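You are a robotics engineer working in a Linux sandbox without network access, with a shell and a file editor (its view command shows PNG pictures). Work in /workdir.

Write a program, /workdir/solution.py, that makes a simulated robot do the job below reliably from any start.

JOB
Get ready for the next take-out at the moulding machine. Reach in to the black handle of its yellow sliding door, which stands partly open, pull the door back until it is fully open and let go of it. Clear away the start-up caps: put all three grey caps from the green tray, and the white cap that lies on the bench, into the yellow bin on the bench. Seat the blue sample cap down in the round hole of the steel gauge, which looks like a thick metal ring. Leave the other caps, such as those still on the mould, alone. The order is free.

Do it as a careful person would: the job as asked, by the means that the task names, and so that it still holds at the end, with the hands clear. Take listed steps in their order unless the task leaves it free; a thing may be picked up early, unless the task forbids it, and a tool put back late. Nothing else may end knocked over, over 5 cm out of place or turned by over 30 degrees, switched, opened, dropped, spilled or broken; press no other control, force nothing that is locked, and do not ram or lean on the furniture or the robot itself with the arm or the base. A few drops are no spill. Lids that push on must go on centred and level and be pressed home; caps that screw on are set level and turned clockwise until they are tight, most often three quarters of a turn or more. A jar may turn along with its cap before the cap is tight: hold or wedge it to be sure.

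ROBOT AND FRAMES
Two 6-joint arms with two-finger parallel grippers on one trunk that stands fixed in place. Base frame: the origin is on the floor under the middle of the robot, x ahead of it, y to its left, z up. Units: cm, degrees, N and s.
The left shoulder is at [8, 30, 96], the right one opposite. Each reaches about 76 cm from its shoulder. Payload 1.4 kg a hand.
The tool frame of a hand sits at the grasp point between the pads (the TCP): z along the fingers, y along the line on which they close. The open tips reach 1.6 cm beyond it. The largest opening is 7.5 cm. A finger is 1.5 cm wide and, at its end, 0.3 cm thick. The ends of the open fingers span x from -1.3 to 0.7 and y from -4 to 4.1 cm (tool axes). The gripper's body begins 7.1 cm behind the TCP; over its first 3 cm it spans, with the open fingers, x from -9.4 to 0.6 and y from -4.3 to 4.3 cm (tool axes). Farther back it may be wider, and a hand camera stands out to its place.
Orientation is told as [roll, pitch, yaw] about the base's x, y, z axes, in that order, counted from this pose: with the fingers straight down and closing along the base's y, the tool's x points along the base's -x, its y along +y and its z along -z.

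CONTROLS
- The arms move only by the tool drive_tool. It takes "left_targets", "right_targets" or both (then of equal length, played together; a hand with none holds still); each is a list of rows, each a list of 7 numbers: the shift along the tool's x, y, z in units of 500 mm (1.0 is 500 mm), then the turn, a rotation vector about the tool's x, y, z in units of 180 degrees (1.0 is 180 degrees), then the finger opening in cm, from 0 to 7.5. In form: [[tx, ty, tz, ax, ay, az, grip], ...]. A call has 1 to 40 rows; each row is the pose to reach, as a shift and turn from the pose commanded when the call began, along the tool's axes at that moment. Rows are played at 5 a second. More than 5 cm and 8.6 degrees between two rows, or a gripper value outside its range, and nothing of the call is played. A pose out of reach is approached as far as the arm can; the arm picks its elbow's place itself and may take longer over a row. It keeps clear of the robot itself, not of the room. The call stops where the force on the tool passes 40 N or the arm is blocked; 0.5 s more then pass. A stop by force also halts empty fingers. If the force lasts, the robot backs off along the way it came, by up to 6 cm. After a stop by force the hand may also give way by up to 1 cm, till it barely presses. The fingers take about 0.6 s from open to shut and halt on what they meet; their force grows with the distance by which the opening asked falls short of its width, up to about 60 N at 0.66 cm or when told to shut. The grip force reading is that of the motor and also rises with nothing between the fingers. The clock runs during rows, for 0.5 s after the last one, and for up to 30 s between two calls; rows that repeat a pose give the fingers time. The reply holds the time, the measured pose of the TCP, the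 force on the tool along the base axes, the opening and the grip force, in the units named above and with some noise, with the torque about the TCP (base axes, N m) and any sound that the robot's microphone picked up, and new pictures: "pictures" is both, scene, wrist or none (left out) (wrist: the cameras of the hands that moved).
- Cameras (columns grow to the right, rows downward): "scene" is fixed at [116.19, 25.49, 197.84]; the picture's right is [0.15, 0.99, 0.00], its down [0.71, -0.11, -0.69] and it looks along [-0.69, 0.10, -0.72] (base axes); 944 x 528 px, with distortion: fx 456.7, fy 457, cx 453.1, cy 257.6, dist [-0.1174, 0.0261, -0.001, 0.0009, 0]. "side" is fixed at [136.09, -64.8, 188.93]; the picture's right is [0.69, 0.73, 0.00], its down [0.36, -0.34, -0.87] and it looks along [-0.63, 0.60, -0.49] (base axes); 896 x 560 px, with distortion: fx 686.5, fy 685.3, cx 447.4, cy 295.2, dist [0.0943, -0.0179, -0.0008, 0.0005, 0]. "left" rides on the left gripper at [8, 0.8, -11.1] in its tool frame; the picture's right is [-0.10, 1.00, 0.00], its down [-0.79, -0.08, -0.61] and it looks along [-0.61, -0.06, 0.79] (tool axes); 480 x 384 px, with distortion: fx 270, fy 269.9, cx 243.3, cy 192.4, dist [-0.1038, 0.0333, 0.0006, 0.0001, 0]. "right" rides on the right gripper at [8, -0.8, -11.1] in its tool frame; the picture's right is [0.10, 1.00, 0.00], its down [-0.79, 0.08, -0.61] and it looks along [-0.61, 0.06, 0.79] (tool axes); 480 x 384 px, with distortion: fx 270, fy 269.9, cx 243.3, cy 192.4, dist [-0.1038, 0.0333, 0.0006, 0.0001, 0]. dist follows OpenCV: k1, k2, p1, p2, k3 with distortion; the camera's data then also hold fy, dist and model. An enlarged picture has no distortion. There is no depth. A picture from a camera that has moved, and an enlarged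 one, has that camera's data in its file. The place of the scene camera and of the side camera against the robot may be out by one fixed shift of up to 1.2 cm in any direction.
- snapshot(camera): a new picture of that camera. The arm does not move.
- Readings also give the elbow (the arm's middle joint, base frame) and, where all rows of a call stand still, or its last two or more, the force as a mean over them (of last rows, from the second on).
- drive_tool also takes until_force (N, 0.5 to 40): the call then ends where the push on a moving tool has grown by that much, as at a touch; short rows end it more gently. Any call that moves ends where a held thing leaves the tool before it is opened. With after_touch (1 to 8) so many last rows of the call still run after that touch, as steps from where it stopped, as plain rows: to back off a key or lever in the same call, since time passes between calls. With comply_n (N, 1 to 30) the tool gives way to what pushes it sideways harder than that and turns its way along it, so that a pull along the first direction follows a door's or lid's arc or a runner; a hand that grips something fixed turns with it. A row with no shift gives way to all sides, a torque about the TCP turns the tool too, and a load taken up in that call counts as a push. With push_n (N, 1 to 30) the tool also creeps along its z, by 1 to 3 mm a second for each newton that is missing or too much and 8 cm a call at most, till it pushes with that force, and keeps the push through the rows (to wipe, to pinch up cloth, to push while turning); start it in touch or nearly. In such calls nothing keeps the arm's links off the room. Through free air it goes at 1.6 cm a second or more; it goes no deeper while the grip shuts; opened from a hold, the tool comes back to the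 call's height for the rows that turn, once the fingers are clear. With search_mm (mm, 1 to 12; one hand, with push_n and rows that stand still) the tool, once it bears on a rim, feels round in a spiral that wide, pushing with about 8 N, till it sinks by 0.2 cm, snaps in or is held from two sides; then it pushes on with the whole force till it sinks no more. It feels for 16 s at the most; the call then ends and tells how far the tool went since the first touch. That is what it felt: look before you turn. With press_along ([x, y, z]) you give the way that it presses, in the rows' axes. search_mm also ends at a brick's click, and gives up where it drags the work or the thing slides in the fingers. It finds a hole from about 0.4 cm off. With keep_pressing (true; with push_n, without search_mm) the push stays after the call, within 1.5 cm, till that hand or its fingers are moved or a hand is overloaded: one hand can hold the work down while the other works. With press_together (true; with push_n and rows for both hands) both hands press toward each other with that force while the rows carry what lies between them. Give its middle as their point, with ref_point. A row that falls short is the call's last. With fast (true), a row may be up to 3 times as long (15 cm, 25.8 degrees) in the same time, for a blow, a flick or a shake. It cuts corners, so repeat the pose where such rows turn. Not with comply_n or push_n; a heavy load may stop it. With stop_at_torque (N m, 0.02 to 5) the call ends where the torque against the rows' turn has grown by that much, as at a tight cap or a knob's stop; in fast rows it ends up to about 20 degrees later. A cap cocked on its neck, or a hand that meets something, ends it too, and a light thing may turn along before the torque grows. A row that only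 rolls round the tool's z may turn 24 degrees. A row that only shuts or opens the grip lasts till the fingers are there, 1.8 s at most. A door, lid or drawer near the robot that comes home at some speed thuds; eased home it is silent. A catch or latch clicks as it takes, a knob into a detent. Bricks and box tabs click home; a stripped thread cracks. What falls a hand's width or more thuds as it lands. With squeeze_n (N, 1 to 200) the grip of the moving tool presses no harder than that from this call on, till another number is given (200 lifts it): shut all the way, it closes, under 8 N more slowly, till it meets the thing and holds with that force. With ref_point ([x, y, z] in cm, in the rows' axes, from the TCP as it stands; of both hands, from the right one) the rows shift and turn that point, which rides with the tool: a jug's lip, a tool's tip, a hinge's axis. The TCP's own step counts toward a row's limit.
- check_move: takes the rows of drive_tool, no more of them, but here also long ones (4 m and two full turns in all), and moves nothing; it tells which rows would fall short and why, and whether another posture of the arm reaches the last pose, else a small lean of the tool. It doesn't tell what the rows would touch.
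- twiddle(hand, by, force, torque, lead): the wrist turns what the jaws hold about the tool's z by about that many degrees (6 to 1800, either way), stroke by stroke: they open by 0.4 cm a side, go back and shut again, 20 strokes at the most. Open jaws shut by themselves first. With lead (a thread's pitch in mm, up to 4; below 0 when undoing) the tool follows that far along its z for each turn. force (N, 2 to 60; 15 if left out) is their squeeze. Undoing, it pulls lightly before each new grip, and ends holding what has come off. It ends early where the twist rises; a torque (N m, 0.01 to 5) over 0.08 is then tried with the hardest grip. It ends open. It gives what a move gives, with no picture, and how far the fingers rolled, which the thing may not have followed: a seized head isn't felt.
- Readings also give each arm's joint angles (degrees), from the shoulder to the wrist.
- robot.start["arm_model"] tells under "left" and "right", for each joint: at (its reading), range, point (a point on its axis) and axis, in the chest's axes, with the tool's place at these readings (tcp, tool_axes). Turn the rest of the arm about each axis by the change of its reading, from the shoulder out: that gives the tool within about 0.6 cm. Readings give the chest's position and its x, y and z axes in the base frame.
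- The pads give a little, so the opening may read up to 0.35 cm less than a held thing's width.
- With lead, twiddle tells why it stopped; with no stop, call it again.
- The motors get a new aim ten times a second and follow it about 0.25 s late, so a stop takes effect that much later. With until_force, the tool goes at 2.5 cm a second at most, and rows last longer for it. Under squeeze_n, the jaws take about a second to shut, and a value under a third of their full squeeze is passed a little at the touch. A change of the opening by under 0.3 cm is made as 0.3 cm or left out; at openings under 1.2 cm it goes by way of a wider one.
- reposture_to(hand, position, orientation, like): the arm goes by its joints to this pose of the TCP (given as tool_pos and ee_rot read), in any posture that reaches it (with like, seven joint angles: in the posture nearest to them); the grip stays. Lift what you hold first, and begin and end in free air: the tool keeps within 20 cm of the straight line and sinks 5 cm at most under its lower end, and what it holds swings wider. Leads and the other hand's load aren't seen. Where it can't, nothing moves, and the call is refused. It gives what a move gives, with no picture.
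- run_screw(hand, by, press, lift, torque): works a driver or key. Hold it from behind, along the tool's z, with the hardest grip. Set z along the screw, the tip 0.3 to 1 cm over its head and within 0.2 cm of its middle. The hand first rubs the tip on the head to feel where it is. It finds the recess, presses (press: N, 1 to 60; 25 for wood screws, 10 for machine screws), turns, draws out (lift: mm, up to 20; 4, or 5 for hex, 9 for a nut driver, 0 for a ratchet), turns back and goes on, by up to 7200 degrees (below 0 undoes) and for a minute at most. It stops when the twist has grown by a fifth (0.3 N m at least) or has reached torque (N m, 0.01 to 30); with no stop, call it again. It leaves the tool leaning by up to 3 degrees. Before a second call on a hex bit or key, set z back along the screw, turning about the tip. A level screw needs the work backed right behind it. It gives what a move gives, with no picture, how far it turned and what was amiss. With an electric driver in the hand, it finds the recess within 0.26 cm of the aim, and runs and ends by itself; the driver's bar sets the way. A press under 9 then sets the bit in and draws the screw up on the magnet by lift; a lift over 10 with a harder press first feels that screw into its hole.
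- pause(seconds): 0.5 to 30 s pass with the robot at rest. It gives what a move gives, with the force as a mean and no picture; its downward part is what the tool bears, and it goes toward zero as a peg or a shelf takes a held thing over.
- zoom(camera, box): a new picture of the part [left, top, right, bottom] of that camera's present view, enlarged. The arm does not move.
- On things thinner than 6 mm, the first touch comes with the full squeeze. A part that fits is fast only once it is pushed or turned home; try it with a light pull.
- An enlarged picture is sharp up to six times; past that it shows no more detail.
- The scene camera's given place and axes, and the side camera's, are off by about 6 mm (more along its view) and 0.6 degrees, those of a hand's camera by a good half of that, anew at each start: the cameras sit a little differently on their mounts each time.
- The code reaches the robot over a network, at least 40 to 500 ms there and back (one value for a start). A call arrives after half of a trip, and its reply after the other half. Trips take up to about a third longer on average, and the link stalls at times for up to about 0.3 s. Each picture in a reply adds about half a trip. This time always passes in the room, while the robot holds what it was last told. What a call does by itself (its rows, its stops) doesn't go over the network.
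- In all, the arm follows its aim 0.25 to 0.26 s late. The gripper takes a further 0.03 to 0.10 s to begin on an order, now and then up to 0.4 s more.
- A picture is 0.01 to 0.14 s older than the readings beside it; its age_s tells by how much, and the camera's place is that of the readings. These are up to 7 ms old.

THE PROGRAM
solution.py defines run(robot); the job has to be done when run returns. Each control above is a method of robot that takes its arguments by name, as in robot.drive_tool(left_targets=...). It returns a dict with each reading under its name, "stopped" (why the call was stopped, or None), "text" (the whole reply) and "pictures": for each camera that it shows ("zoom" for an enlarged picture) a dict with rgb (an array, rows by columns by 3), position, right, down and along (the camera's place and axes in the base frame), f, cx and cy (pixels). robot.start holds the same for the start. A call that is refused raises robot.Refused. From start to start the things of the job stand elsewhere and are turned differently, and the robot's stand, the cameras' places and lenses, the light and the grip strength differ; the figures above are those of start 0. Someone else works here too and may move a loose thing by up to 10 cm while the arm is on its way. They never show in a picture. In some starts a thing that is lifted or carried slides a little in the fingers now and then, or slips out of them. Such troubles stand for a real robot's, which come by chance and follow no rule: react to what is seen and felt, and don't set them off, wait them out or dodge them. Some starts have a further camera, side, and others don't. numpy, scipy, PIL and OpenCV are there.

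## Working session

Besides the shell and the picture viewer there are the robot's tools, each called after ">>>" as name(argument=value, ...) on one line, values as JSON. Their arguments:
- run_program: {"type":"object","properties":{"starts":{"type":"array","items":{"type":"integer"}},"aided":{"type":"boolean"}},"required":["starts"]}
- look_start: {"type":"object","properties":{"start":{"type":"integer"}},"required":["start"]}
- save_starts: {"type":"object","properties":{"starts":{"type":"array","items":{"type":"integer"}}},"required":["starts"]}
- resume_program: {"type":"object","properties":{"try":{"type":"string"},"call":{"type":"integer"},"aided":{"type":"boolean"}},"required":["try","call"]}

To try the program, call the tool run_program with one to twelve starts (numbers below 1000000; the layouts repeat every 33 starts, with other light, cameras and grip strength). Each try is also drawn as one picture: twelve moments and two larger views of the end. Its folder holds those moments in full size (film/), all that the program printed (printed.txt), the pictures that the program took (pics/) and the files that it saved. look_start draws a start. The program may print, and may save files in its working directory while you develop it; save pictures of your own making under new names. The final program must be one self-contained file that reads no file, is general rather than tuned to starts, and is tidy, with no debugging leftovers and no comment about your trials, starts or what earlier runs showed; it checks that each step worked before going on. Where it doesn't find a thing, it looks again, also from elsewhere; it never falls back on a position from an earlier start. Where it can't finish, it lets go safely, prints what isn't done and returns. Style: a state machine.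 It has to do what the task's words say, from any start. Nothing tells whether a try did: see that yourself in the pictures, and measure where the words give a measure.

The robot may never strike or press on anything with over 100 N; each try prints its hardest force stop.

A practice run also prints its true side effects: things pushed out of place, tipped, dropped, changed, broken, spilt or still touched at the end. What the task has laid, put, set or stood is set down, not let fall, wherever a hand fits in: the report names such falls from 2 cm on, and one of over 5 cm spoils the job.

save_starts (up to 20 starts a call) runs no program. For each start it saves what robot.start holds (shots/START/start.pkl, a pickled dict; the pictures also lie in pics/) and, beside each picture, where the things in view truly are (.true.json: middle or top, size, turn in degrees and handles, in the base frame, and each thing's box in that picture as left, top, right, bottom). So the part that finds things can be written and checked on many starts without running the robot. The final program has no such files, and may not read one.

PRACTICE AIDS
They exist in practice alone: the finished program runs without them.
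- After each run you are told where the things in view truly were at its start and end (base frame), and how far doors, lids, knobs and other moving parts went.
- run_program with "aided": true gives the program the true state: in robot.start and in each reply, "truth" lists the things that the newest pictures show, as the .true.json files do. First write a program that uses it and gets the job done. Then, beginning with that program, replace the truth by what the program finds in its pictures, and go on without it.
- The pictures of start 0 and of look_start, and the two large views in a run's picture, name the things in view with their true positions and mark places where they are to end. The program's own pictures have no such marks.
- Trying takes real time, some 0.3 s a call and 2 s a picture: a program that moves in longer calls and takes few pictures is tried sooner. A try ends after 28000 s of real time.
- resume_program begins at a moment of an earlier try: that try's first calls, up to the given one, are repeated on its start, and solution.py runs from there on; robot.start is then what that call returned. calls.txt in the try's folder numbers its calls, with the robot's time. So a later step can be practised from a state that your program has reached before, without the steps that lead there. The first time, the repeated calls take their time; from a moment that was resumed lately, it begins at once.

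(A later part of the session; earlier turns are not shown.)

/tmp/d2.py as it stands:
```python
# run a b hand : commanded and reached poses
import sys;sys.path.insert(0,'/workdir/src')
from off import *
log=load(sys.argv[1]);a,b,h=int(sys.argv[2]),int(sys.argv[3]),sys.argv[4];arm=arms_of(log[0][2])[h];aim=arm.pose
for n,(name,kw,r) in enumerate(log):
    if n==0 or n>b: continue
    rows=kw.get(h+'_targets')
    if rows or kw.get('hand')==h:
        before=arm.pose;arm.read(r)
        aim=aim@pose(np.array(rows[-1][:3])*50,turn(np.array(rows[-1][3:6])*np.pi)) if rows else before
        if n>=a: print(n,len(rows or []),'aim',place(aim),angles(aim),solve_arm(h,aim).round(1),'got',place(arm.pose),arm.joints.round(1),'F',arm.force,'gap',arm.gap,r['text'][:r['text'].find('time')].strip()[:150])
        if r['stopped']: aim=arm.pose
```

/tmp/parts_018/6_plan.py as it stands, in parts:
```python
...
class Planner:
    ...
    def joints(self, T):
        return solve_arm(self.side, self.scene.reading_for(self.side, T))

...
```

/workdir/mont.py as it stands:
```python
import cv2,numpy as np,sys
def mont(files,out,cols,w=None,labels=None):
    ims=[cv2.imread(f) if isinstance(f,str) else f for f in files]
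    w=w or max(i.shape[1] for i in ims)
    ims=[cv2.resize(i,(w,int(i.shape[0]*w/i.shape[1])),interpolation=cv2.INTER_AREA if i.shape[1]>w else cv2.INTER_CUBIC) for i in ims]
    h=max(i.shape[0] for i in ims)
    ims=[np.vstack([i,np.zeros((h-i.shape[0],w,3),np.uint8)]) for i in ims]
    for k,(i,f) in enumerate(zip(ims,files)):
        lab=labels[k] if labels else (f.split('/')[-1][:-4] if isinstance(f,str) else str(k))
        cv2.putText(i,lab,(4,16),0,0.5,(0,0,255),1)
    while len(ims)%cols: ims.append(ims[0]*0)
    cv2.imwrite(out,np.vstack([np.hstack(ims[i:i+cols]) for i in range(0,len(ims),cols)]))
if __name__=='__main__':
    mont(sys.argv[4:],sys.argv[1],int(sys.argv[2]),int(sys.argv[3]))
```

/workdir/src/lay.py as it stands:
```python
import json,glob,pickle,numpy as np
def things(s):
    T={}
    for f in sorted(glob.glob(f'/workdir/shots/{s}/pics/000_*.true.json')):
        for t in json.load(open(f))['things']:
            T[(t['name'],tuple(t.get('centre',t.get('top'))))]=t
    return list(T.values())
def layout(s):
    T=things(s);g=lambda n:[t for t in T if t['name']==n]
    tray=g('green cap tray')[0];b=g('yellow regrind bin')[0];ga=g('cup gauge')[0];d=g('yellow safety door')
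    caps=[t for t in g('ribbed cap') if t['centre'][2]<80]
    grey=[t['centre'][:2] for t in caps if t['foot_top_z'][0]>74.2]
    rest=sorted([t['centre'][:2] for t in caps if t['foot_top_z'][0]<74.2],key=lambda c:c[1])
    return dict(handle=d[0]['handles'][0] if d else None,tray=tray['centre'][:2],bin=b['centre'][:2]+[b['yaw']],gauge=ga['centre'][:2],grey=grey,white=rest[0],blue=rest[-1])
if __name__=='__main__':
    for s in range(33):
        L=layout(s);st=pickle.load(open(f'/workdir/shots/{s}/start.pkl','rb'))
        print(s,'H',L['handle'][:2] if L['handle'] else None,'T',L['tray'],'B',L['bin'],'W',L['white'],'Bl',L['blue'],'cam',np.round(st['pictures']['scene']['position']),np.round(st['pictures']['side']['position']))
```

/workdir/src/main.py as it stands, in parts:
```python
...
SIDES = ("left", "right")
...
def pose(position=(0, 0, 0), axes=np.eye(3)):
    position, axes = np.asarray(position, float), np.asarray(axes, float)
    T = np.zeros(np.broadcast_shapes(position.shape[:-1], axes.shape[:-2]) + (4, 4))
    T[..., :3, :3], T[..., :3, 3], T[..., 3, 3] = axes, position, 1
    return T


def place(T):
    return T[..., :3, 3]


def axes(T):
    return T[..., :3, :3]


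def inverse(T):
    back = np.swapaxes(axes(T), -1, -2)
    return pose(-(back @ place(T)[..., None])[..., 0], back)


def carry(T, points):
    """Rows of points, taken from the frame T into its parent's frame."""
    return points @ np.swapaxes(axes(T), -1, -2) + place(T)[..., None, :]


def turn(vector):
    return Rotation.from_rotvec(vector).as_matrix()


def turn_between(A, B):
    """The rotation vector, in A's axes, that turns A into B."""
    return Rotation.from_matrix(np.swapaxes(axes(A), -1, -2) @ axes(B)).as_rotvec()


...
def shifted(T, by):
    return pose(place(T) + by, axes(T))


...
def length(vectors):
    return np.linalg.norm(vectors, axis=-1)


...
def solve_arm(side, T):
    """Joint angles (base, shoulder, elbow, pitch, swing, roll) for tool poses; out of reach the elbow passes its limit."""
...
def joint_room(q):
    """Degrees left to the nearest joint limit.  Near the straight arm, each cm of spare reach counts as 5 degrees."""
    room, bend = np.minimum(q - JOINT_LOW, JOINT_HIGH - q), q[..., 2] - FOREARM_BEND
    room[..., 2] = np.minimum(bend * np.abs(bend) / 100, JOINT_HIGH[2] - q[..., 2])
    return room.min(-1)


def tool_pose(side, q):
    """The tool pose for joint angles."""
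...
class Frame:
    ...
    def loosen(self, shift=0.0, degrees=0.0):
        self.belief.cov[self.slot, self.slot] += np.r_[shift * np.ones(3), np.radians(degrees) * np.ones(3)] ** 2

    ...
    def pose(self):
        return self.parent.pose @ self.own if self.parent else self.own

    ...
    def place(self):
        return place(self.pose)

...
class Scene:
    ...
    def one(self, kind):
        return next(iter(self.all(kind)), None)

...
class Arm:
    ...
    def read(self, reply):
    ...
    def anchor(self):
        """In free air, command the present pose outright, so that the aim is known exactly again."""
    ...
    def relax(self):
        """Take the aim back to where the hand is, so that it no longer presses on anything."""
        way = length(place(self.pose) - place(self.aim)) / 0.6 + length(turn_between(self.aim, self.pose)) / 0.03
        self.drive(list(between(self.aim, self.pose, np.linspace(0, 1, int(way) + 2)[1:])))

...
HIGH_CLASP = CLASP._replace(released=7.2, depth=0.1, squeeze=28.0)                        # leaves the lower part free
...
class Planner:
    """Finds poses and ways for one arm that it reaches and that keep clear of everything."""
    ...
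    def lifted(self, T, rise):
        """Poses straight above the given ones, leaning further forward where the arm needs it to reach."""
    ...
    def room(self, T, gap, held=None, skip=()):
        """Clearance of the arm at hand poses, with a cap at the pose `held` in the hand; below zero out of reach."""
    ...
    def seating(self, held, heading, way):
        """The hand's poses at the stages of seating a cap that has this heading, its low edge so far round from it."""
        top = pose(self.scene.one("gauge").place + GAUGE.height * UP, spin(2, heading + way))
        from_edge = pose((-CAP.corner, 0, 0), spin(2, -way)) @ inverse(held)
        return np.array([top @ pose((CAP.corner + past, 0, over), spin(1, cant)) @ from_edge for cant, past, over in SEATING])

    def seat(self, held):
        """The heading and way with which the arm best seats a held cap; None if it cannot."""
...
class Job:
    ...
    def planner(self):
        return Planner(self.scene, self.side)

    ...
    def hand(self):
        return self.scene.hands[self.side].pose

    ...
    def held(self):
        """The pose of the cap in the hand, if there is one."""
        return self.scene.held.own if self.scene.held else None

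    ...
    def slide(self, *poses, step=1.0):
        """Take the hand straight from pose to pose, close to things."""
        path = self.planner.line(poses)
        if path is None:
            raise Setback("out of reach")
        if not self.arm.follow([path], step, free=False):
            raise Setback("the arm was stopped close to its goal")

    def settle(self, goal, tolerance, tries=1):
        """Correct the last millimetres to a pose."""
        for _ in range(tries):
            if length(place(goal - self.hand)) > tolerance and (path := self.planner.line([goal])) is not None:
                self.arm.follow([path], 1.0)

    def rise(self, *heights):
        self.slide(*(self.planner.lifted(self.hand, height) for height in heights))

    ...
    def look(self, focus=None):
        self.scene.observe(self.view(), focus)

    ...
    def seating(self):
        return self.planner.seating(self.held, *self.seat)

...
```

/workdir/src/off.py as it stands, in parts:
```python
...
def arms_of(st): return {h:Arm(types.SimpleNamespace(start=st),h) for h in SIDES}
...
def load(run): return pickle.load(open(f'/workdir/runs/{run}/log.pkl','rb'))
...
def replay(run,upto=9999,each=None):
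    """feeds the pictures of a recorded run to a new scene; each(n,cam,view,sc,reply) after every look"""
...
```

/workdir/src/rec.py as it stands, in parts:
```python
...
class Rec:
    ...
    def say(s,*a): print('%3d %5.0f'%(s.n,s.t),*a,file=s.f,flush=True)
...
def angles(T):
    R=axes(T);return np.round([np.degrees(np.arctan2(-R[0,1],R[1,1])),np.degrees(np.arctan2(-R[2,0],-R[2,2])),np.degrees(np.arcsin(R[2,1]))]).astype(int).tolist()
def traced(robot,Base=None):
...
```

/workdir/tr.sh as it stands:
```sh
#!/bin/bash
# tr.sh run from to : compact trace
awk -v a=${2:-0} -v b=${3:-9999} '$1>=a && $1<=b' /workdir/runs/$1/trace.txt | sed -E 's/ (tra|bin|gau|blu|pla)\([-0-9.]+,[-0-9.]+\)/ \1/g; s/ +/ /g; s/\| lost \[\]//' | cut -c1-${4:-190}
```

```bash
cd /workdir; export OMP_NUM_THREADS=1 OPENBLAS_NUM_THREADS=1; ./tr.sh 018_start25 0 999 220 | tail -75; cat /tmp/d3.py
```

```text
 80 235 deliver right
 83 242 look tra bin*(74.6,-23.5)err(-0.29,-0.12)  inbin 2 held True [0.01 2.64 1.25] tilt 17
 85 246 look bin*(74.8,-23.3)err(-0.12,0.05)  inbin 2 held True [0.31 2.67 1.66] tilt 34
 86 251 release right [ 72.27 -27.15 80.65] [-2, 46, -16] gap 0.25 cap z 78.61 tilt 31
 89 257 look bin  inbin 2
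 89 257 pick_start_up_cap right
 89 257 pick_sample right
 92 268 look tra gau blu*(64.7,35.5)err(0.01,-0.16)  inbin 2
 94 276 look gau blu*(64.7,35.5)err(0.05,-0.23)  inbin 2
 97 284 offer_sample left
 99 288 look tra gau*(68.5,25.8)err(0.12,-0.19)  inbin 2 held True [0.85 0.02 1.62] tilt 15
101 292 look tra gau*(68.4,25.8)err(0.03,-0.17)  inbin 2 held True [0.85 0.03 1.64] tilt 18
101 292 blue-gauge [-0.02 -0.51 5.93] tilt 18.1 true [ 0.1 -0.6 5.9] 18 gauge [68.4, 26.0, 75.0] F [ 5.1 -1.1 1.6]
101 292 insert_sample left
103 294 look tra gau*(68.4,25.8)err(0.01,-0.15)  inbin 2 held True [0.89 0.04 1.58] tilt 18
103 294 blue-gauge [-0.05 -0.22 3.33] tilt 17.9 true [ 0.1 -0.3 3.3] 18 gauge [68.4, 26.0, 75.0] F [-1.8 0.7 1.9]
106 302 look tra gau*(68.7,25.9)err(-0.05,-0.05)  inbin 2 held True [0.86 0.02 1.62] tilt 1
106 302 blue-gauge [ 0.01 -0.12 1.6 ] tilt 0.9 true [ 0.1 -0.1 1.6] 1 gauge [68.6, 26.0, 75.0] F [-7.3 0.8 6.6]
106 302 SETBACK the cap does not go into the hole [68.22 25.71 79.04] gap 5.63
106 302 recover left
108 307 offer_sample left
110 309 look tra gau*(68.7,25.9)err(0.14,-0.11)  inbin 2 held True [0.86 0.01 1.6 ] tilt 13
112 312 look tra gau*(68.7,25.9)err(0.06,-0.12)  inbin 2 held True [0.86 0.02 1.63] tilt 18
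112 312 blue-gauge [ 0.07 -0.51 6.01] tilt 18.0 true [ 0.2 -0.5 5.9] 18 gauge [68.6, 26.0, 75.0] F [ 3.7 -0.6 1.2]
112 312 insert_sample left
114 315 look tra gau*(68.7,25.9)err(0.08,-0.10)  inbin 2 held True [0.9 0.04 1.58] tilt 18
114 315 blue-gauge [-0.02 -0.14 3.3 ] tilt 17.9 true [ 0.2 -0.2 3.3] 18 gauge [68.6, 26.0, 75.0] F [-0.1 -0.5 2.2]
118 324 look tra gau*(68.7,25.9)err(0.13,-0.23)  inbin 2 held True [0.9 0.04 1.57] tilt 2
118 324 blue-gauge [0.85 0.17 1.65] tilt 1.8 true [1.1 0.1 1.6] 2 gauge [68.6, 26.1, 75.0] F [-5. 0.3 5.1]
118 324 SETBACK the cap does not go into the hole [69.14 25.98 79.07] gap 5.63
118 324 recover left
120 329 offer_sample left
122 331 look tra gau*(68.9,25.9)err(0.30,-0.17)  inbin 2 held True [0.86 0.01 1.6 ] tilt 12
124 334 look tra gau*(68.8,25.9)err(0.18,-0.20)  inbin 2 held True [0.86 0.02 1.63] tilt 18
124 334 blue-gauge [ 0.17 -0.52 5.92] tilt 18.2 true [ 0.4 -0.6 5.9] 18 gauge [68.6, 26.1, 75.0] F [ 1.3 -0.3 2.3]
124 334 insert_sample left
126 337 look tra gau*(68.8,25.9)err(-0.12,0.01)  inbin 2 held True [0.9 0.05 1.57] tilt 18
126 337 blue-gauge [ 0. -0.14 3.28] tilt 18.0 true [ 0.3 -0.2 3.2] 18 gauge [68.6, 26.1, 75.0] F [ 1.7 -0.3 0.8]
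129 344 look tra gau*(68.8,25.9)err(0.13,-0.20)  inbin 2 held True [0.91 0.04 1.56] tilt 2
129 344 blue-gauge [0.92 0.16 1.65] tilt 1.9 true [1.2 0.1 1.6] 2 gauge [68.7, 26.1, 75.0] F [-4.2 0. 2.7]
129 344 SETBACK the cap does not go into the hole [69.33 26.01 79.07] gap 5.63
129 344 recover left
131 350 set_aside left
133 353 look tra gau bin  inbin 2 held True [0.9 0.05 1.57] tilt 0
134 357 release left [56.73 12.02 77.56] [-19, 42, 0] gap 5.63 cap z 75.79 tilt 0
136 360 pick_sample left
138 363 look tra gau bin blu*(57.4,11.9)err(0.12,-0.10)  inbin 2
140 367 look tra gau blu*(57.4,11.9)err(0.13,-0.14)  inbin 2
144 376 offer_sample left
146 378 look tra gau*(68.9,25.9)err(0.23,-0.20)  inbin 2 held True [0.9 0.03 1.84] tilt 5
148 382 look tra gau*(69.0,25.9)err(-0.02,0.02)  inbin 2 held True [0.9 0.01 1.83] tilt 18
148 382 blue-gauge [ 0.07 -0.2 6. ] tilt 17.6 true [ 0.3 -0.2 5.9] 17 gauge [68.7, 26.1, 75.0] F [-3.5 -0.1 0.4]
148 382 insert_sample left
150 384 look tra gau*(69.0,25.9)err(-0.11,0.02)  inbin 2 held True [0.92 0.03 1.82] tilt 18
150 384 blue-gauge [ 0.08 -0.16 3.37] tilt 17.7 true [ 0.4 -0.2 3.3] 18 gauge [68.7, 26.1, 75.0] F [-0.5 -0.4 2.7]
153 392 look tra gau*(69.1,25.9)err(0.41,-0.16)  inbin 2 held True [0.91 0.03 1.84] tilt 1
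153 392 blue-gauge [-0.12 -0.02 0.23] tilt 0.7 true [0. 0. 0.1] 1 gauge [68.7, 26.1, 75.0] F [-9.1 1.1 1.7]
153 392 release left [68.71 25.91 77.94] [5, 34, -1] gap 5.63 cap z 75.91 tilt 1
156 397 check_sample left
157 397 look tra gau*(69.1,25.9)err(0.42,-0.19) blu  inbin 2
157 397 blue-gauge [-0.56 -0.02 0.3 ] tilt 10.5 true [0. 0. 0.1] 0 gauge [68.7, 26.1, 75.0] F [-9. 0.7 -1.4]
159 399 look tra gau*(68.8,25.7)err(0.06,-0.36) blu  inbin 2
159 399 blue-gauge [ 0.46 -0.03 -0.42] tilt 2.3 true [0. 0. 0.1] 0 gauge [68.7, 26.1, 75.0] F [ 9.9 -0.3 2. ]
159 399 grip_handle left
165 412 SETBACK the fingers have missed the handle [ 74.61 40.43 121.63] gap 2.27
165 412 recover left
168 417 grip_handle left
174 427 pull_door left
219 474 inspect left
221 480 look tra gau bin blu  inbin 3
221 480 blue-gauge [ 0.01 0.02 -0.02] tilt 1.6 true None 0 gauge None F [2.3 0.7 3.6]
222 480 look tra gau bin blu  inbin 3
222 480 blue-gauge [ 0.02 0.03 -0.02] tilt 1.3 true None 0 gauge None F [2.3 0.7 3.6]
222 480 finish left
222 480 end, real 1023 s cpu 102
import sys;sys.path.insert(0,'/workdir/src')
from off import *
for run in sys.argv[1:]:
    log=load(run);arm=arms_of(log[0][2])['left'];aim=arm.pose;on=False;print(run);out=[]
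    for n,(name,kw,r) in enumerate(log):
        rows=kw.get('left_targets')
        if rows or kw.get('hand')=='left':
            before=arm.pose;arm.read(r);aim=aim@pose(np.array(rows[-1][:3])*50,turn(np.array(rows[-1][3:6])*np.pi)) if rows else before
            if kw.get('squeeze_n')==40: on=True
            if on: out.append('%d x%.1f d%.2f lag%.1f,%.1f,%.1f F%.0f,%.0f,%.0f g%.1f%s'%(n,arm.pose[0,3],before[0,3]-arm.pose[0,3],*place(arm.pose-aim),*arm.force,arm.gap,'!'*bool(r['stopped'])))
            if on and rows and rows[-1][6]>6: on=False;out.append(str(arm.joints.round(0))+str(angles(arm.pose)))
            if r['stopped']: aim=arm.pose
    print(' | '.join(out[:4]+out[8:-16:6]+['\n   ']+out[-16:]))
```

```bash
cd /workdir; export OMP_NUM_THREADS=1 OPENBLAS_NUM_THREADS=1; python3 /tmp/d3.py 018_start25 018_start29 018_start1; python3 /tmp/d2.py 018_start25 102 107 left;  python3 /tmp/d2.py 018_start25 114 119 left; ./tr.sh 018_start29 0 999 200 | grep -A2 -B2 "go into" | head -70
```

```text
018_start25
165 x73.2 d0.01 lag-0.3,-0.0,0.7 F-4,1,-0 g2.3 | 166 x73.1 d0.01 lag-0.0,0.0,0.1 F4,-0,4 g2.3 | 167 x73.1 d0.01 lag-0.0,0.0,0.0 F-2,0,-0 g6.0 | 168 x67.3 d5.78 lag0.4,0.2,-0.7 F7,1,2 g6.0 | 175 x72.5 d0.08 lag0.2,-0.3,0.6 F12,0,4 g3.0 | 181 x69.6 d0.81 lag1.4,-0.4,0.6 F16,3,2 g2.9 | 187 x64.3 d0.90 lag1.5,-0.4,0.6 F12,4,3 g2.9 | 193 x59.1 d0.86 lag1.7,-0.3,0.6 F18,6,1 g2.9 | 199 x53.6 d1.01 lag1.6,-0.2,0.5 F11,7,2 g2.9 | 
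    | 204 x49.1 d0.94 lag1.6,-0.2,0.5 F13,9,2 g2.9 | 205 x48.2 d0.91 lag1.6,-0.2,0.5 F17,8,2 g2.9 | 206 x47.3 d0.88 lag1.6,-0.2,0.5 F14,10,3 g2.9 | 207 x46.4 d0.96 lag1.6,-0.1,0.5 F13,10,3 g2.9 | 208 x45.5 d0.92 lag1.5,-0.1,0.5 F16,10,2 g2.9 | 209 x44.6 d0.86 lag1.6,-0.1,0.5 F14,9,3 g2.9 | 210 x43.6 d0.94 lag1.5,-0.1,0.5 F12,10,3 g2.9 | 211 x42.7 d0.93 lag1.5,-0.1,0.5 F12,11,2 g2.9 | 212 x41.8 d0.97 lag1.4,-0.1,0.5 F12,10,3 g2.9 | 213 x40.8 d0.93 lag1.4,-0.1,0.5 F15,12,2 g2.9 | 214 x40.3 d0.52 lag1.8,-0.1,0.5 F23,12,6 g2.9 | 215 x40.3 d0.04 lag2.2,-0.1,0.6 F29,14,7 g2.9 | 216 x40.5 d-0.23 lag0.2,0.1,-0.1 F2,1,-1 g2.9 | 217 x40.5 d0.04 lag0.2,0.1,-0.1 F0,-1,-1 g6.0 | 218 x35.4 d5.07 lag0.1,0.3,0.3 F2,0,2 g6.0 | 220 x39.9 d-4.50 lag0.0,0.3,0.0 F2,1,4 g6.0
018_start29
330 x69.1 d-0.15 lag-0.1,-0.5,0.6 F-6,-1,0 g3.2 | 331 x69.1 d0.00 lag0.3,-0.5,0.7 F16,3,6 g3.1 | 332 x69.1 d0.02 lag0.8,-0.6,0.6 F15,5,4 g3.1 | 333 x69.1 d0.00 lag1.2,-0.8,0.7 F20,8,6 g3.1 | 338 x66.0 d0.85 lag1.7,-0.8,0.6 F14,6,4 g3.0 | 344 x60.9 d0.78 lag2.0,-0.9,0.6 F16,8,3 g3.0 | 350 x55.3 d0.85 lag1.8,-0.8,0.6 F18,9,5 g3.1 | 356 x50.0 d0.75 lag1.9,-0.7,0.6 F14,8,2 g3.1 | 362 x44.6 d0.99 lag2.0,-0.7,0.6 F11,8,4 g3.1 | 
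    | 363 x43.7 d0.95 lag1.9,-0.7,0.6 F12,7,3 g3.1 | 364 x42.7 d0.96 lag1.9,-0.7,0.6 F14,8,2 g3.1 | 365 x42.0 d0.77 lag2.0,-0.8,0.6 F14,9,4 g3.1 | 366 x41.2 d0.80 lag2.1,-0.8,0.6 F18,9,5 g3.1 | 367 x40.4 d0.81 lag2.2,-0.7,0.6 F13,7,4 g3.1 | 368 x39.3 d1.09 lag2.0,-0.8,0.6 F12,9,4 g3.1 | 369 x38.4 d0.84 lag2.0,-0.8,0.6 F13,8,3 g3.1 | 370 x37.5 d0.94 lag2.0,-0.8,0.6 F13,10,2 g3.1 | 371 x36.9 d0.55 lag2.4,-0.8,0.6 F21,11,6 g3.0 | 372 x36.9 d0.05 lag2.8,-0.8,0.7 F23,14,7 g3.0 | 373 x36.8 d0.05 lag3.2,-0.9,0.7 F24,16,7 g3.0 | 374 x36.6 d0.28 lag3.3,-1.1,0.6 F26,15,5 g3.0 | 375 x36.9 d-0.31 lag0.3,-0.1,-0.2 F1,2,-2 g3.0 | 376 x36.8 d0.09 lag0.2,-0.0,-0.2 F1,0,-1 g6.0 | 377 x31.9 d4.85 lag0.0,0.1,0.6 F1,2,1 g6.0 | 379 x39.8 d-7.84 lag0.1,0.1,0.0 F2,0,1 g6.0
018_start1
104 x53.4 d0.00 lag-0.3,-0.2,0.1 F-4,-2,0 g3.3 | 105 x53.3 d0.02 lag0.1,-0.2,0.2 F4,-1,4 g3.3 | 106 x53.3 d0.05 lag0.5,-0.2,0.2 F9,-0,5 g3.3 | 107 x53.2 d0.03 lag1.0,-0.2,0.3 F11,2,6 g3.3 | 112 x52.0 d0.72 lag2.4,-0.1,0.4 F13,4,3 g3.3 | 118 x46.8 d0.93 lag2.6,-0.2,0.4 F16,6,6 g3.3 | 124 x41.5 d0.64 lag2.7,-0.1,0.4 F14,6,4 g3.2 | 130 x36.0 d0.99 lag2.6,-0.1,0.5 F13,6,5 g3.2 | 136 x31.1 d0.80 lag3.1,-0.1,0.6 F14,7,4 g3.2 | 
    | 141 x26.6 d0.94 lag3.1,-0.1,0.7 F12,7,4 g3.2 | 142 x25.7 d0.97 lag3.1,-0.1,0.7 F11,5,4 g3.2 | 143 x24.7 d0.96 lag3.0,-0.1,0.8 F13,4,2 g3.2 | 144 x23.8 d0.93 lag3.0,-0.1,0.7 F11,4,3 g3.2 | 145 x23.1 d0.69 lag3.2,-0.1,0.8 F12,4,2 g3.2 | 146 x22.1 d0.99 lag3.1,-0.1,0.8 F11,6,1 g3.2 | 147 x21.0 d1.09 lag2.9,-0.0,0.8 F12,4,0 g3.2 | 148 x20.8 d0.18 lag3.6,-0.1,0.8 F22,6,3 g3.2 | 149 x20.8 d0.08 lag4.0,-0.1,0.8 F22,7,6 g3.2 | 150 x20.6 d0.13 lag4.3,-0.1,0.8 F24,9,2 g3.2 | 151 x21.2 d-0.54 lag0.5,-0.2,-0.2 F-2,1,0 g3.1 | 152 x20.8 d0.40 lag0.1,0.2,-0.2 F1,1,-1 g6.0 | 153 x16.4 d4.34 lag0.1,0.4,-0.3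 F-1,2,-2 g6.0 | 155 x16.5 d-0.06 lag-0.0,-0.0,-0.0 F1,-2,2 g6.0 | 156 x16.5 d-0.01 lag0.0,0.0,-0.0 F1,-1,2 g6.0 | 157 x16.5 d0.00 lag0.0,0.0,-0.0 F2,-0,2 g6.0
102 8 aim [ 68.06  26.14  80.57] [2, 44, -16] [ -0.2  59.2  66.3   8.6  -9.3 -12.7] got [ 68.21  25.9   81.53] [ -0.3  58.6  65.5   9.8  -9.7 -12.3] F [-1.8  0.7  1.9] gap 5.63 
104 8 aim [ 68.03  25.74  79.09] [1, 45, -16] [ -0.5  60.9  66.7   6.6  -9.9 -12.2] got [ 68.37  25.73  80.13] [ -0.5  60.1  66.3   7.   -9.8 -12.3] F [-0.1  0.9  2. ] gap 5.63 
105 20 aim [ 68.37  25.61  78.06] [2, 45, 2] [-5.7 63.  63.8  8.3  7.4 -4.2] got [ 68.32  25.31  79.92] [-5.6 60.8 63.7 10.5  5.9 -4.1] F [-7.3  0.8  6.6] gap 5.63 
107 4 aim [ 68.4   25.32  79.96] [2, 45, 1] [-5.6 60.9 63.3 10.7  6.  -4. ] got [ 68.31  25.27  80.08] [-5.6 60.6 63.7 10.7  5.9 -4.1] F [-5.6  1.5 -0.1] gap 5.63 
115 8 aim [ 68.28  25.81  79.09] [2, 45, -16] [ -0.5  61.3  65.9   6.7  -9.5 -12.7] got [ 68.39  25.86  79.87] [ -0.5  60.5  65.9   7.3  -9.1 -13. ] F [ 1.5 -0.5  2.7] gap 5.63 
116 2 aim [ 68.9   25.97  80.33] [2, 46, -16] [ -0.3  60.7  65.1   6.7  -9.5 -12.9] got [ 68.44  25.86  80.04] [ -0.4  60.4  65.8   7.3  -9.3 -13. ] F [-7.3 -0.5  0.5] gap 5.63 
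117 20 aim [ 68.69  25.68  78.14] [3, 46, 2] [-5.7 63.5 62.7  8.6  7.8 -4.8] got [ 69.19  25.52  80.02] [-5.6 61.8 62.6  8.8  7.  -4.5] F [-5.   0.3  5.1] gap 5.63 
119 5 aim [ 69.26  25.53  80.06] [3, 47, 2] [-5.6 61.9 62.3  8.9  7.1 -4.4] got [ 69.29  25.5   80.22] [-5.6 61.7 62.4  8.9  7.1 -4.4] F [-2.4  0.3 -0.9] gap 5.63 
146 432 look tra gau*(74.0,33.9)err(-0.22,-0.11)  inbin 1 held True [1.23 0.05 1.34] tilt 0
146 432 blue-gauge [ 0.3 -0.01 1.58] tilt 0.4 true [ 0.1 -0.1 1.6] 0 gauge [74.2, 34.0, 75.0] F [-11.1 -0.8 4.3]
146 432 SETBACK the cap does not go into the hole [74.07 33.81 79.08] gap 5.63
146 432 recover left
148 438 offer_sample left
--
158 454 look tra gau*(74.4,33.9)err(0.15,-0.03)  inbin 1 held True [1.28 0.03 1.24] tilt 1
158 454 blue-gauge [0.27 0.16 1.63] tilt 1.1 true [0.5 0.1 1.6] 2 gauge [74.3, 33.9, 75.0] F [-8. -0.2 2.9]
158 454 SETBACK the cap does not go into the hole [74.56 33.99 79.1 ] gap 5.63
158 454 recover left
160 460 offer_sample left
--
170 475 look tra gau*(74.4,33.9)err(0.14,-0.01)  inbin 1 held True [1.25 0.06 1.27] tilt 2
170 475 blue-gauge [ 0.39 -0.08 1.62] tilt 1.7 true [ 0.6 -0.1 1.6] 2 gauge [74.3, 33.9, 75.0] F [-10.9 -0.8 3.3]
170 475 SETBACK the cap does not go into the hole [74.64 33.74 79.08] gap 5.63
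170 475 recover left
172 481 set_aside left
--
197 526 look tra gau*(74.4,34.0)err(0.11,0.12)  inbin 1 held True [0.99 0.01 1.47] tilt 2
197 526 blue-gauge [ 0.63 -0.34 1.69] tilt 2.2 true [ 0.8 -0.3 1.7] 2 gauge [74.3, 33.9, 75.0] F [-12.8 -1.8 3.6]
197 526 SETBACK the cap does not go into the hole [74.52 33.73 79.08] gap 5.63
197 526 recover left
199 532 offer_sample left
--
209 548 look tra gau*(74.5,34.1)err(0.17,0.18)  inbin 1 held True [0.98 0.02 1.5 ] tilt 2
209 548 blue-gauge [ 0.69 -0.99 1.71] tilt 2.0 true [ 0.9 -1. 1.7] 2 gauge [74.3, 33.9, 75.0] F [-8.4 -0.9 2.9]
209 548 SETBACK the cap does not go into the hole [74.61 33.15 79.11] gap 5.63
209 548 recover left
211 554 offer_sample left
--
220 569 look tra gau*(74.7,33.9)err(0.05,-0.05)  inbin 1 held True [0.93 0.04 1.48] tilt 1
220 569 blue-gauge [0.04 0.13 1.6 ] tilt 0.7 true [0.1 0.1 1.6] 1 gauge [74.6, 33.9, 75.0] F [-8.2 -0.2 3.8]
220 569 SETBACK the cap does not go into the hole [74.14 34.01 78.96] gap 5.63
220 569 recover left
222 574 set_aside left
--
246 617 look tra gau*(74.8,33.9)err(0.13,-0.04)  inbin 1 held True [1.21 0.04 1.42] tilt 2
246 617 blue-gauge [0.23 0.12 1.61] tilt 1.5 true [0.3 0. 1.6] 1 gauge [74.7, 33.9, 75.0] F [-10.3 -1.7 4. ]
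246 617 SETBACK the cap does not go into the hole [74.7 33.96 79.13] gap 5.6
246 617 recover left
248 623 offer_sample left
--
258 638 look tra gau*(74.9,33.8)err(0.17,0.04)  inbin 1 held True [1.23 0.04 1.38] tilt 2
258 638 blue-gauge [0.54 0.13 1.63] tilt 1.6 true [0.7 0.1 1.6] 2 gauge [74.7, 33.8, 75.0] F [-8.9 -0.1 3.7]
258 638 SETBACK the cap does not go into the hole [75.07 33.92 79.15] gap 5.6
258 638 recover left
260 644 offer_sample left
--
269 659 look tra gau*(75.0,33.8)err(0.06,-0.04)  inbin 1 held True [1.21 0.04 1.42] tilt 1
269 659 blue-gauge [0.22 0.17 1.56] tilt 1.0 true [0.3 0.2 1.6] 1 gauge [74.9, 33.8, 75.0] F [-16.5 -0.2 5.8]
269 659 SETBACK the cap does not go into the hole [74.82 33.9 79.08] gap 5.6
269 659 recover left
271 664 set_aside left
--
294 706 look tra gau*(75.2,34.0)err(0.18,0.16)  inbin 1 held True [1.25 0.03 1.47] tilt 2
294 706 blue-gauge [ 0.65 -0.91 1.68] tilt 1.9 true [ 0.9 -1. 1.7] 2 gauge [75.0, 33.8, 75.0] F [-6.5 -1.9 2.6]
294 706 SETBACK the cap does not go into the hole [75.4 33.08 79.26] gap 5.63
294 706 recover left
296 712 offer_sample left
--
305 727 look tra gau*(75.2,34.0)err(0.21,0.16)  inbin 1 held True [1.26 0.03 1.45] tilt 2
305 727 blue-gauge [ 0.82 -0.42 1.67] tilt 2.0 true [ 1. -0.5 1.6] 2 gauge [75.0, 33.8, 75.0] F [-3.3 -1.2 2.4]
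305 727 SETBACK the cap does not go into the hole [75.61 33.54 79.24] gap 5.63
305 727 recover left
307 733 offer_sample left
--
317 750 look tra gau*(75.1,33.9)err(0.13,0.06)  inbin 1 held True [1.26 0.01 1.41] tilt 2
317 750 blue-gauge [ 0.69 -0.06 1.65] tilt 2.4 true [ 0.9 -0.1 1.6] 2 gauge [75.0, 33.8, 75.0] F [-16. -1.6 3.7]
317 750 SETBACK the cap does not go into the hole [75.44 33.81 79.19] gap 5.63
317 750 recover left
```

```bash
cd /workdir; ls . src /tmp/*.py | head -120; grep -l "search_mm" -r runs/*/calls.txt src/*.py *.py 2>/dev/null | head; head -5 runs/018_start29/calls.txt; ls runs
```

```text
/tmp/b1.py
/tmp/b2.py
/tmp/d1.py
/tmp/d2.py
/tmp/d3.py
/tmp/d4.py
/tmp/dv.py
/tmp/dv2.py
/tmp/dv3.py
/tmp/ed.py
/tmp/h1.py
/tmp/h2.py
/tmp/h3.py
/tmp/h4.py
/tmp/m1.py
/tmp/p1.py
/tmp/p2.py
/tmp/q1.py
/tmp/q2.py
/tmp/q3.py
/tmp/q4.py
/tmp/r1.py
/tmp/r2.py
/tmp/r3.py
/tmp/r4.py
/tmp/r5.py
/tmp/r6.py
/tmp/r7.py
/tmp/sol_full.py
/tmp/sol_part.py
/tmp/z1.py

.:
build.py
fingers.pkl
mont.py
parts
pics
rows.npy
runs
shots
solution.py
src
start0
t.py
tab.py
tr.sh
v

src:
__pycache__
dev.py
kin.py
lay.py
main.py
off.py
rec.py
vis.py
1 8.3 s reposture_to
2 12.9 s drive_tool
3 13.8 s reposture_to
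4 18.4 s drive_tool
5 18.4 s snapshot
003_start0
004_start0
005_start0
006_start0
007_start0
008_start0
009_start0
010_start0
011_start0
012_start1
012_start10
012_start14
012_start22
012_start29
012_start3
012_start31
012_start9
013_start0
014_start0
014_start9
015_start0
016_start0
017_start1
017_start19
017_start22
017_start25
017_start28
017_start9
018_start1
018_start12
018_start19
018_start2
018_start22
018_start25
018_start28
018_start29
018_start4
018_start9
```

```bash
cd /workdir; export OMP_NUM_THREADS=1 OPENBLAS_NUM_THREADS=1; cat > /tmp/k1.py <<'E'
import sys;sys.path.insert(0,'/workdir/src')
from off import *
def jac(h,q):
    T=tool_pose(h,q);Ts=tool_pose(h,q+np.eye(6)*.01)
    return np.r_[((place(Ts)-place(T))/100).T,(turn_between(T,Ts)@axes(T).T).T]/np.radians(.01)
for run in sys.argv[1:]:
  log=load(run)
  for h in SIDES:
    arm=arms_of(log[0][2])[h];aim=arm.pose;D=[];TT=[];ok=False
    for n,(name,kw,r) in enumerate(log):
        if n==0: continue
        rows=kw.get(h+'_targets')
        if rows or kw.get('hand')==h:
            before=arm.pose;arm.read(r)
            aim=aim@pose(np.array(rows[-1][:3])*50,turn(np.array(rows[-1][3:6])*np.pi)) if rows else before
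            if not rows: ok=True
            if r['stopped']: aim=arm.pose;ok=False
            if ok:
                D.append(solve_arm(h,aim)-arm.joints);TT.append(jac(h,arm.joints).T@np.r_[arm.force,r[h+'_wrist_torque']])
    D,TT=np.array(D),np.array(TT)
    if len(D)>20:
        ks=[np.polyfit(D[:,j],TT[:,j],1) for j in range(6)]
        print(run,h,len(D),'K Nm/deg',np.array(ks)[:,0].round(3).tolist(),'off',np.array(ks)[:,1].round(2).tolist(),'corr',[round(np.corrcoef(D[:,j],TT[:,j])[0,1],2) for j in range(6)])
E
python3 /tmp/k1.py 018_start29 018_start25 018_start1 018_start12 | sed 's/np.float64//g'
```

```text
018_start29 left 232 K Nm/deg [-1.26, -0.775, -0.893, -0.125, -0.274, -0.314] off [-0.06, 0.23, 0.05, 0.11, -0.01, -0.0] corr [(-0.55), (-0.74), (-0.65), (-0.15), (-0.93), (-0.9)]
018_start29 right 50 K Nm/deg [-0.715, -0.236, -0.345, 0.427, 0.083, -0.182] off [-0.01, 0.12, -0.01, 0.05, 0.02, 0.01] corr [(-0.34), (-0.31), (-0.28), (0.29), (0.1), (-0.48)]
018_start25 left 115 K Nm/deg [-0.585, -1.072, -1.207, 0.191, -0.26, -0.223] off [-0.01, 0.27, 0.19, 0.15, 0.01, -0.02] corr [(-0.67), (-0.81), (-0.79), (0.19), (-0.92), (-0.93)]
018_start25 right 51 K Nm/deg [-0.805, -0.414, -0.018, -0.331, -0.027, -0.083] off [-0.0, 0.17, 0.15, 0.1, -0.0, -0.01] corr [(-0.48), (-0.47), (-0.01), (-0.19), (-0.06), (-0.21)]
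018_start1 left 85 K Nm/deg [-1.046, -0.792, -0.948, -0.362, -0.222, -0.062] off [-0.52, 0.23, -0.5, 0.12, -0.2, -0.0] corr [(-0.76), (-0.85), (-0.51), (-0.82), (-0.88), (-0.63)]
018_start1 right 40 K Nm/deg [-0.744, -0.451, -0.849, -0.142, 0.17, -0.149] off [-0.01, -0.07, -0.08, -0.07, -0.01, -0.01] corr [(-0.5), (-0.47), (-0.5), (-0.08), (0.38), (-0.5)]
018_start12 left 137 K Nm/deg [-1.319, -0.823, -1.501, -0.301, -0.271, -0.076] off [-0.11, 0.23, -0.23, 0.06, -0.0, 0.01] corr [(-0.95), (-0.8), (-0.65), (-0.59), (-0.92), (-0.46)]
```

```bash
cd /workdir; ./tr.sh 018_start29 0 147 200; cat solution.py; cat src/lay.py | head -30
```

```text
 0 0 look tra bin gau pla blu pla pla pla  inbin 0
 0 0 look tra bin gau pla blu pla pla pla  inbin 0
 0 0 look tra pla  inbin 0
 0 0 look bin  inbin 0
 0 0 find_door right
 5 18 pick_start_up_cap left
 7 29 look tra bin gau pla pla*(68.3,20.8)err(-0.23,0.12) pla  inbin 0
 9 32 look tra bin gau pla pla | lost ['plain'] inbin 0
 11 36 look tra bin gau pla pla*(74.3,16.8)err(-0.31,0.16) pla  inbin 0
 11 36 SETBACK no grasp for the cap where it is now [61.47 20.61 88.37] gap 2.17
 11 36 recover left
 12 38 pick_start_up_cap left
 14 40 look tra bin gau pla pla*(74.4,16.7)err(-0.18,0.06)  inbin 0
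 14 40 SETBACK no grasp for the cap [64.87 18.33 89.11] gap 2.17
 14 40 recover left
 15 43 pick_start_up_cap left
 17 53 look tra bin gau pla*(62.0,14.0)err(-0.15,0.05) pla pla  inbin 0
 19 57 look tra bin pla*(62.1,14.0)err(-0.13,0.05) pla pla  inbin 0
 24 68 deliver left
 24 68 set_aside left
 27 78 look bin pla  inbin 0 held True [0.2 2.72 1.39] tilt 2
 28 82 release left [49.52 -7.96 76.73] [-39, 37, 1] gap 0.35 cap z 75.52 tilt 2
 30 85 pick_start_up_cap left
 32 95 look tra bin gau pla pla*(61.8,20.5)err(-0.22,0.09)  inbin 0
 34 99 look tra bin gau pla pla*(61.8,20.4)err(-0.24,0.04)  inbin 0
 39 109 deliver left
 39 109 set_aside left
 42 119 look tra bin pla pla  inbin 0 held True [0.32 2.69 1.36] tilt 3
 43 123 release left [51.16 -0.42 76.63] [-31, 37, 0] gap 0.35 cap z 75.35 tilt 2
 45 126 pick_start_up_cap left
 48 151 look tra bin gau pla pla pla*(53.1,1.6)err(-0.19,0.10)  inbin 0
 50 155 look tra bin gau pla pla*(53.2,1.6)err(-0.14,0.08)  inbin 0
 54 164 deliver right
 56 166 look tra bin*(73.3,-7.1)err(-0.27,-0.01) gau pla  inbin 0 held True [0.41 2.68 1.43] tilt 5
 58 173 look tra bin*(73.4,-7.4)err(-0.17,-0.25) gau  inbin 0 held True [0.35 2.64 1.46] tilt 45
 59 178 release right [ 74.12 -11.25 80.8 ] [68, 33, -42] gap 0.32 cap z 77.98 tilt 42
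 62 185 look tra bin gau pla  inbin 0
 62 185 pick_start_up_cap right
 64 202 look tra bin blu pla pla*(51.4,-6.4)err(-0.28,0.04)  inbin 0
 66 207 look tra bin gau blu pla pla*(51.6,-6.3)err(-0.12,0.09)  inbin 0
 70 216 deliver right
 73 219 look tra bin*(73.3,-7.1)err(-0.29,0.05) gau pla  inbin 1 held True [ 0.46 -2.67 1.4 ] tilt 0
 75 225 look bin*(73.3,-7.1)err(-0.28,0.04)  inbin 1 held True [ 0.43 -2.71 1.38] tilt 37
 76 230 release right [70.57 -5.2 80.69] [-3, 42, 33] gap 0.32 cap z 78.10 tilt 33
 79 236 look bin  inbin 1
 79 236 pick_start_up_cap right
 81 254 look tra gau pla*(49.8,-13.7)err(-0.19,0.22)  inbin 1
 83 258 look tra bin gau blu pla*(49.7,-13.7)err(-0.26,0.21) pla  inbin 1
 88 268 deliver right
 90 272 look tra bin*(73.3,-7.1)err(-0.31,0.03) gau pla  inbin 1 held True [ 0.63 -2.71 1.47] tilt 1
 92 276 look bin*(73.4,-7.1)err(-0.23,-0.04)  inbin 1 held True [ 0.59 -2.73 1.53] tilt 20
 93 281 release right [70.02 -7.69 80.36] [2, 50, 9] gap 0.32 cap z 78.49 tilt 14
 96 287 look bin  inbin 1
 96 287 pick_start_up_cap right
 99 306 look tra bin gau pla*(74.3,16.7)err(-0.29,0.05)  inbin 1
101 309 look tra bin pla*(74.4,16.6)err(-0.16,-0.03)  inbin 1
104 316 deliver left
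104 316 set_aside left
107 326 look tra bin  inbin 1 held True [0.1 2.72 0.93] tilt 5
108 330 release left [61.27 6.95 76.73] [-11, 49, 0] gap 0.59 cap z 76.05 tilt 4
110 334 pick_start_up_cap left
113 360 look tra bin gau blu pla*(62.0,9.5)err(-0.01,0.02)  inbin 1
115 363 look tra gau pla*(62.0,9.6)err(-0.05,0.13)  inbin 1
118 371 deliver right
121 376 look tra bin*(73.3,-7.1)err(-0.28,-0.04) gau  inbin 1 held True [ 0.27 -2.76 0.84] tilt 12
123 381 look bin*(73.3,-6.8)err(-0.25,0.26)  inbin 1 held True [ 0.31 -2.74 0.8 ] tilt 12
124 385 release right [70.93 -7.38 80.16] [1, 52, 8] gap 0.59 cap z 79.06 tilt 8
127 392 look bin  inbin 1
127 392 pick_start_up_cap right
127 392 pick_sample right
130 404 look tra gau blu*(61.3,47.3)err(-0.23,-0.09)  inbin 1
132 408 look gau blu*(61.6,47.4)err(0.06,0.02)  inbin 1
136 416 offer_sample left
138 419 look tra gau*(74.1,33.8)err(0.07,-0.07)  inbin 1 held True [1.14 0.02 1.49] tilt 11
140 422 look tra gau*(74.0,33.9)err(0.00,-0.04)  inbin 1 held True [1.2 0.05 1.37] tilt 18
140 422 blue-gauge [-0.07 -0.5 5.95] tilt 17.8 true [ 0. -0.5 5.9] 17 gauge [74.0, 33.9, 75.0] F [-8.1 -1.1 1. ]
140 422 insert_sample left
142 424 look tra gau*(74.0,33.9)err(0.02,0.00)  inbin 1 held True [1.24 0.07 1.31] tilt 18
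142 424 blue-gauge [-0.1 -0.15 2.99] tilt 17.9 true [ 0.1 -0.2 3. ] 18 gauge [74.0, 33.9, 75.0] F [-0.2 0.1 1.3]
146 432 look tra gau*(74.0,33.9)err(-0.22,-0.11)  inbin 1 held True [1.23 0.05 1.34] tilt 0
146 432 blue-gauge [ 0.3 -0.01 1.58] tilt 0.4 true [ 0.1 -0.1 1.6] 0 gauge [74.2, 34.0, 75.0] F [-11.1 -0.8 4.3]
146 432 SETBACK the cap does not go into the hole [74.07 33.81 79.08] gap 5.63
146 432 recover left
import sys; sys.path.insert(0,'/workdir/src')
from rec import traced
def run(robot): traced(robot)
import json,glob,pickle,numpy as np
def things(s):
    T={}
    for f in sorted(glob.glob(f'/workdir/shots/{s}/pics/000_*.true.json')):
        for t in json.load(open(f))['things']:
            T[(t['name'],tuple(t.get('centre',t.get('top'))))]=t
    return list(T.values())
def layout(s):
    T=things(s);g=lambda n:[t for t in T if t['name']==n]
    tray=g('green cap tray')[0];b=g('yellow regrind bin')[0];ga=g('cup gauge')[0];d=g('yellow safety door')
    caps=[t for t in g('ribbed cap') if t['centre'][2]<80]
    grey=[t['centre'][:2] for t in caps if t['foot_top_z'][0]>74.2]
    rest=sorted([t['centre'][:2] for t in caps if t['foot_top_z'][0]<74.2],key=lambda c:c[1])
    return dict(handle=d[0]['handles'][0] if d else None,tray=tray['centre'][:2],bin=b['centre'][:2]+[b['yaw']],gauge=ga['centre'][:2],grey=grey,white=rest[0],blue=rest[-1])
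if __name__=='__main__':
    for s in range(33):
        L=layout(s);st=pickle.load(open(f'/workdir/shots/{s}/start.pkl','rb'))
        print(s,'H',L['handle'][:2] if L['handle'] else None,'T',L['tray'],'B',L['bin'],'W',L['white'],'Bl',L['blue'],'cam',np.round(st['pictures']['scene']['position']),np.round(st['pictures']['side']['position']))
```

```bash
cd /workdir; cat > src/exp.py <<'E'
import sys;sys.path.insert(0,'/workdir/src')
from off import *
import rec
def revive(job,run,n,side):
    """give a Job the scene of a recorded run at call n"""
    robot=job.robot;sc=replay(run,n);sc=sc[0] if isinstance(sc,tuple) else sc
    job.scene,job.arms,job.side=sc,sc.arms,side
    for h,a in sc.arms.items():
        a.robot=robot;a.read(robot.start);a.aim,a.aim_known=a.pose,False
        a.grip=0.0 if sc.held and sc.held.parent is sc.hands[h] else float(np.clip(a.gap,0,7.5))
    job.cap=sc.held
    job.door_start=sc.door.place[0]
def truth(job):
    T=job.robot.truth;g=[x for x in T if x['name']=='cup gauge'][0];b=min([x for x in T if x['name']=='ribbed cap'],key=lambda x:length(np.array(x['centre'])-g['centre']))
    return np.array(b['centre'])-g['centre']-(0,0,.7),b.get('tilt'),g['centre'][:2]
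K=np.array([80,80,80,15,15,15.])
def give(side,q,F):
    T=tool_pose(side,q);J=(place(tool_pose(side,q+np.eye(6)*.01))-place(T))/100/np.radians(.01)
    return np.degrees(J@F/K)
E
cat > solution.py <<'E'
import sys; sys.path.insert(0,'/workdir/src')
from exp import *
class X(Job):
    def __init__(s,robot):
        super().__init__(robot);revive(s,'018_start29',139,'left');s.grip=HIGH_CLASP;s.task='sample'
    def trial(s,name,way,table,dx):
        main.SEATING=table
        g=s.scene.one('gauge');s.seat=(s.heading,way)
        st=s.seating()
        s.robot.say(name,'way',way,'dx',dx,'room',joint_room(s.planner.joints(st)).round(0),s.planner.room(st,7.2,skip=[g]).round(1),[angles(T) for T in st[[0,-1]]])
        try:
            s.arm.anchor();s.slide(s.planner.lifted(st[0],2.5));s.slide(st[0],step=.5);s.look(g)
            st=shifted(s.seating(),(dx,0,0))
            s.slide(st[0],st[1],step=.3);s.settle(st[1],.15)
            s.slide(*st[2:],step=.25)
            g.loosen((1,1,0));s.look(g);s.robot.say('RESULT',*truth(s))
        except Setback as e: s.robot.say('SETBACK',e)
        s.arm.relax();s.rise(2.0,5.0)
    def run(s):
        s.arm.anchor();s.look();s.heading=s.planner.seat(s.held)[0];s.robot.say('seat',s.planner.seat(s.held))
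        h=s.hand@s.held;back=np.degrees(np.arctan2(*(carry(inverse(s.held),np.array([[8,0,-11.]]))[0][1::-1])))
        s.robot.say('back',back)
        for c in (12,16):
            A=((c,-.9,.9),(c,-.9,-.55),(c,.7,-.6),(c/2,.9,-.8),(0,1.0,-1.1),(0,.3,-1.8))
            for dx in (0,.4,-.4): s.trial('near%d'%c,back,A,dx)
def run(robot): rec.traced(robot,X)
E
export OMP_NUM_THREADS=1 OPENBLAS_NUM_THREADS=1; time python3 -c "
import sys;sys.path.insert(0,'src')
from exp import *
sc=replay('018_start29',139);print(sc.held.own, sc.hands['left'].pose)
p=Planner(sc,'left');print(p.seat(sc.held.own))
"
```

```text
[[-0.66  0.   -0.75  2.14]
 [ 0.    1.    0.    0.02]
 [ 0.75  0.   -0.66  2.3 ]
 [ 0.    0.    0.    1.  ]] [[-0.57 -0.16  0.81 73.47]
 [-0.33  0.94 -0.05 34.06]
 [-0.75 -0.3  -0.59 83.33]
 [ 0.    0.    0.    1.  ]]
[  -4.46 -100.75]
real	0m38.536s
user	0m38.338s
sys	0m0.432s
```

>>> resume_program(try="018_start29", call=139, aided=true)

```text
start 29: the program crashed; ended at 422 s after 0 calls; force stops 0; side effects: sample cap is still touched; ribbed cap was let fall 2 cm into its place; picture: runs/019_start29/film.png
truly, at the start (base frame, cm): yellow safety door middle [21.4, 60.6, 151.0], slid to 50.0 (shut 0.0, open 82.0); ribbed cap middle [62.0, 20.4, 75.7], turned 0.0 degrees; yellow regrind bin middle [73.6, -7.1, 79.0], turned -4.0 degrees; ribbed cap middle [68.5, 20.7, 75.7], turned 40.0 degrees; ribbed cap middle [62.2, 13.9, 75.7], turned 80.0 degrees; ribbed cap middle [61.5, 47.4, 75.3], turned -45.0 degrees; bore of the cup gauge top [74.0, 33.9, 74.4], turned 0.0 degrees; ribbed cap middle [50.0, -13.9, 75.3], turned 0.0 degrees; cup gauge middle [74.0, 33.9, 75.0], turned 0.0 degrees; green cap tray middle [72.0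, 14.9, 75.7], turned 0.0 degrees
truly, at the end (base frame, cm): yellow safety door middle [21.4, 60.6, 151.0], slid to 50.0 (shut 0.0, open 82.0); ribbed cap middle [75.1, -10.9, 75.7], turned 10.0 degrees; yellow regrind bin middle [73.6, -7.1, 79.0], turned -4.0 degrees; ribbed cap middle [71.4, -10.0, 78.3], turned 33.0 degrees; ribbed cap middle [71.5, -5.3, 75.7], turned 21.0 degrees; ribbed cap middle [74.0, 33.4, 81.6], turned -51.0 degrees; bore of the cup gauge top [74.0, 33.9, 74.4], turned 0.0 degrees; ribbed cap middle [68.3, -11.1, 75.7], turned -32.0 degrees; cup gauge middle [74.0, 33.9, 75.0], turned 0.0 degrees; green cap tray middle [72.0, 14.9, 75.7], turned 0.0 degrees; left bench drawer middle [80.0, -1.7, 61.6], slid to 0.0 (shut 0.0, open 36.0); mould cleaner spray can middle [114.5, 50.0, 82.9], turned -95.0 degrees; mould cleaner spray button middle [114.5, 50.0, 92.9], slid to -0.0 (shut 0.0, open 0.3)
truly, parts that move: yellow safety door slides from 0 (shut) to 820 (open) mm: 500 at the start, 500 to 500 on the way, 500 at the end; left bench drawer slides from 0 (shut) to 360 (open) mm: 0 at the start, 0 to 0 on the way, 0 at the end; mould cleaner spray button slides from 0 (shut) to 3 (open) mm: -0 at the start, -0 to -0 on the way, -0 at the end
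Traceback (most recent call last):
  File "solution.py", line 2, in <module>
    from exp import *
  File "/workdir/src/exp.py", line 2, in <module>
    from off import *
  File "/workdir/src/off.py", line 5, in <module>
    from mont import mont
ModuleNotFoundError: No module named 'mont'
```

```bash
cd /workdir; cp mont.py src/mont.py; head -20 mont.py
```

```text
import cv2,numpy as np,sys
def mont(files,out,cols,w=None,labels=None):
    ims=[cv2.imread(f) if isinstance(f,str) else f for f in files]
    w=w or max(i.shape[1] for i in ims)
    ims=[cv2.resize(i,(w,int(i.shape[0]*w/i.shape[1])),interpolation=cv2.INTER_AREA if i.shape[1]>w else cv2.INTER_CUBIC) for i in ims]
    h=max(i.shape[0] for i in ims)
    ims=[np.vstack([i,np.zeros((h-i.shape[0],w,3),np.uint8)]) for i in ims]
    for k,(i,f) in enumerate(zip(ims,files)):
        lab=labels[k] if labels else (f.split('/')[-1][:-4] if isinstance(f,str) else str(k))
        cv2.putText(i,lab,(4,16),0,0.5,(0,0,255),1)
    while len(ims)%cols: ims.append(ims[0]*0)
    cv2.imwrite(out,np.vstack([np.hstack(ims[i:i+cols]) for i in range(0,len(ims),cols)]))
if __name__=='__main__':
    mont(sys.argv[4:],sys.argv[1],int(sys.argv[2]),int(sys.argv[3]))
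```

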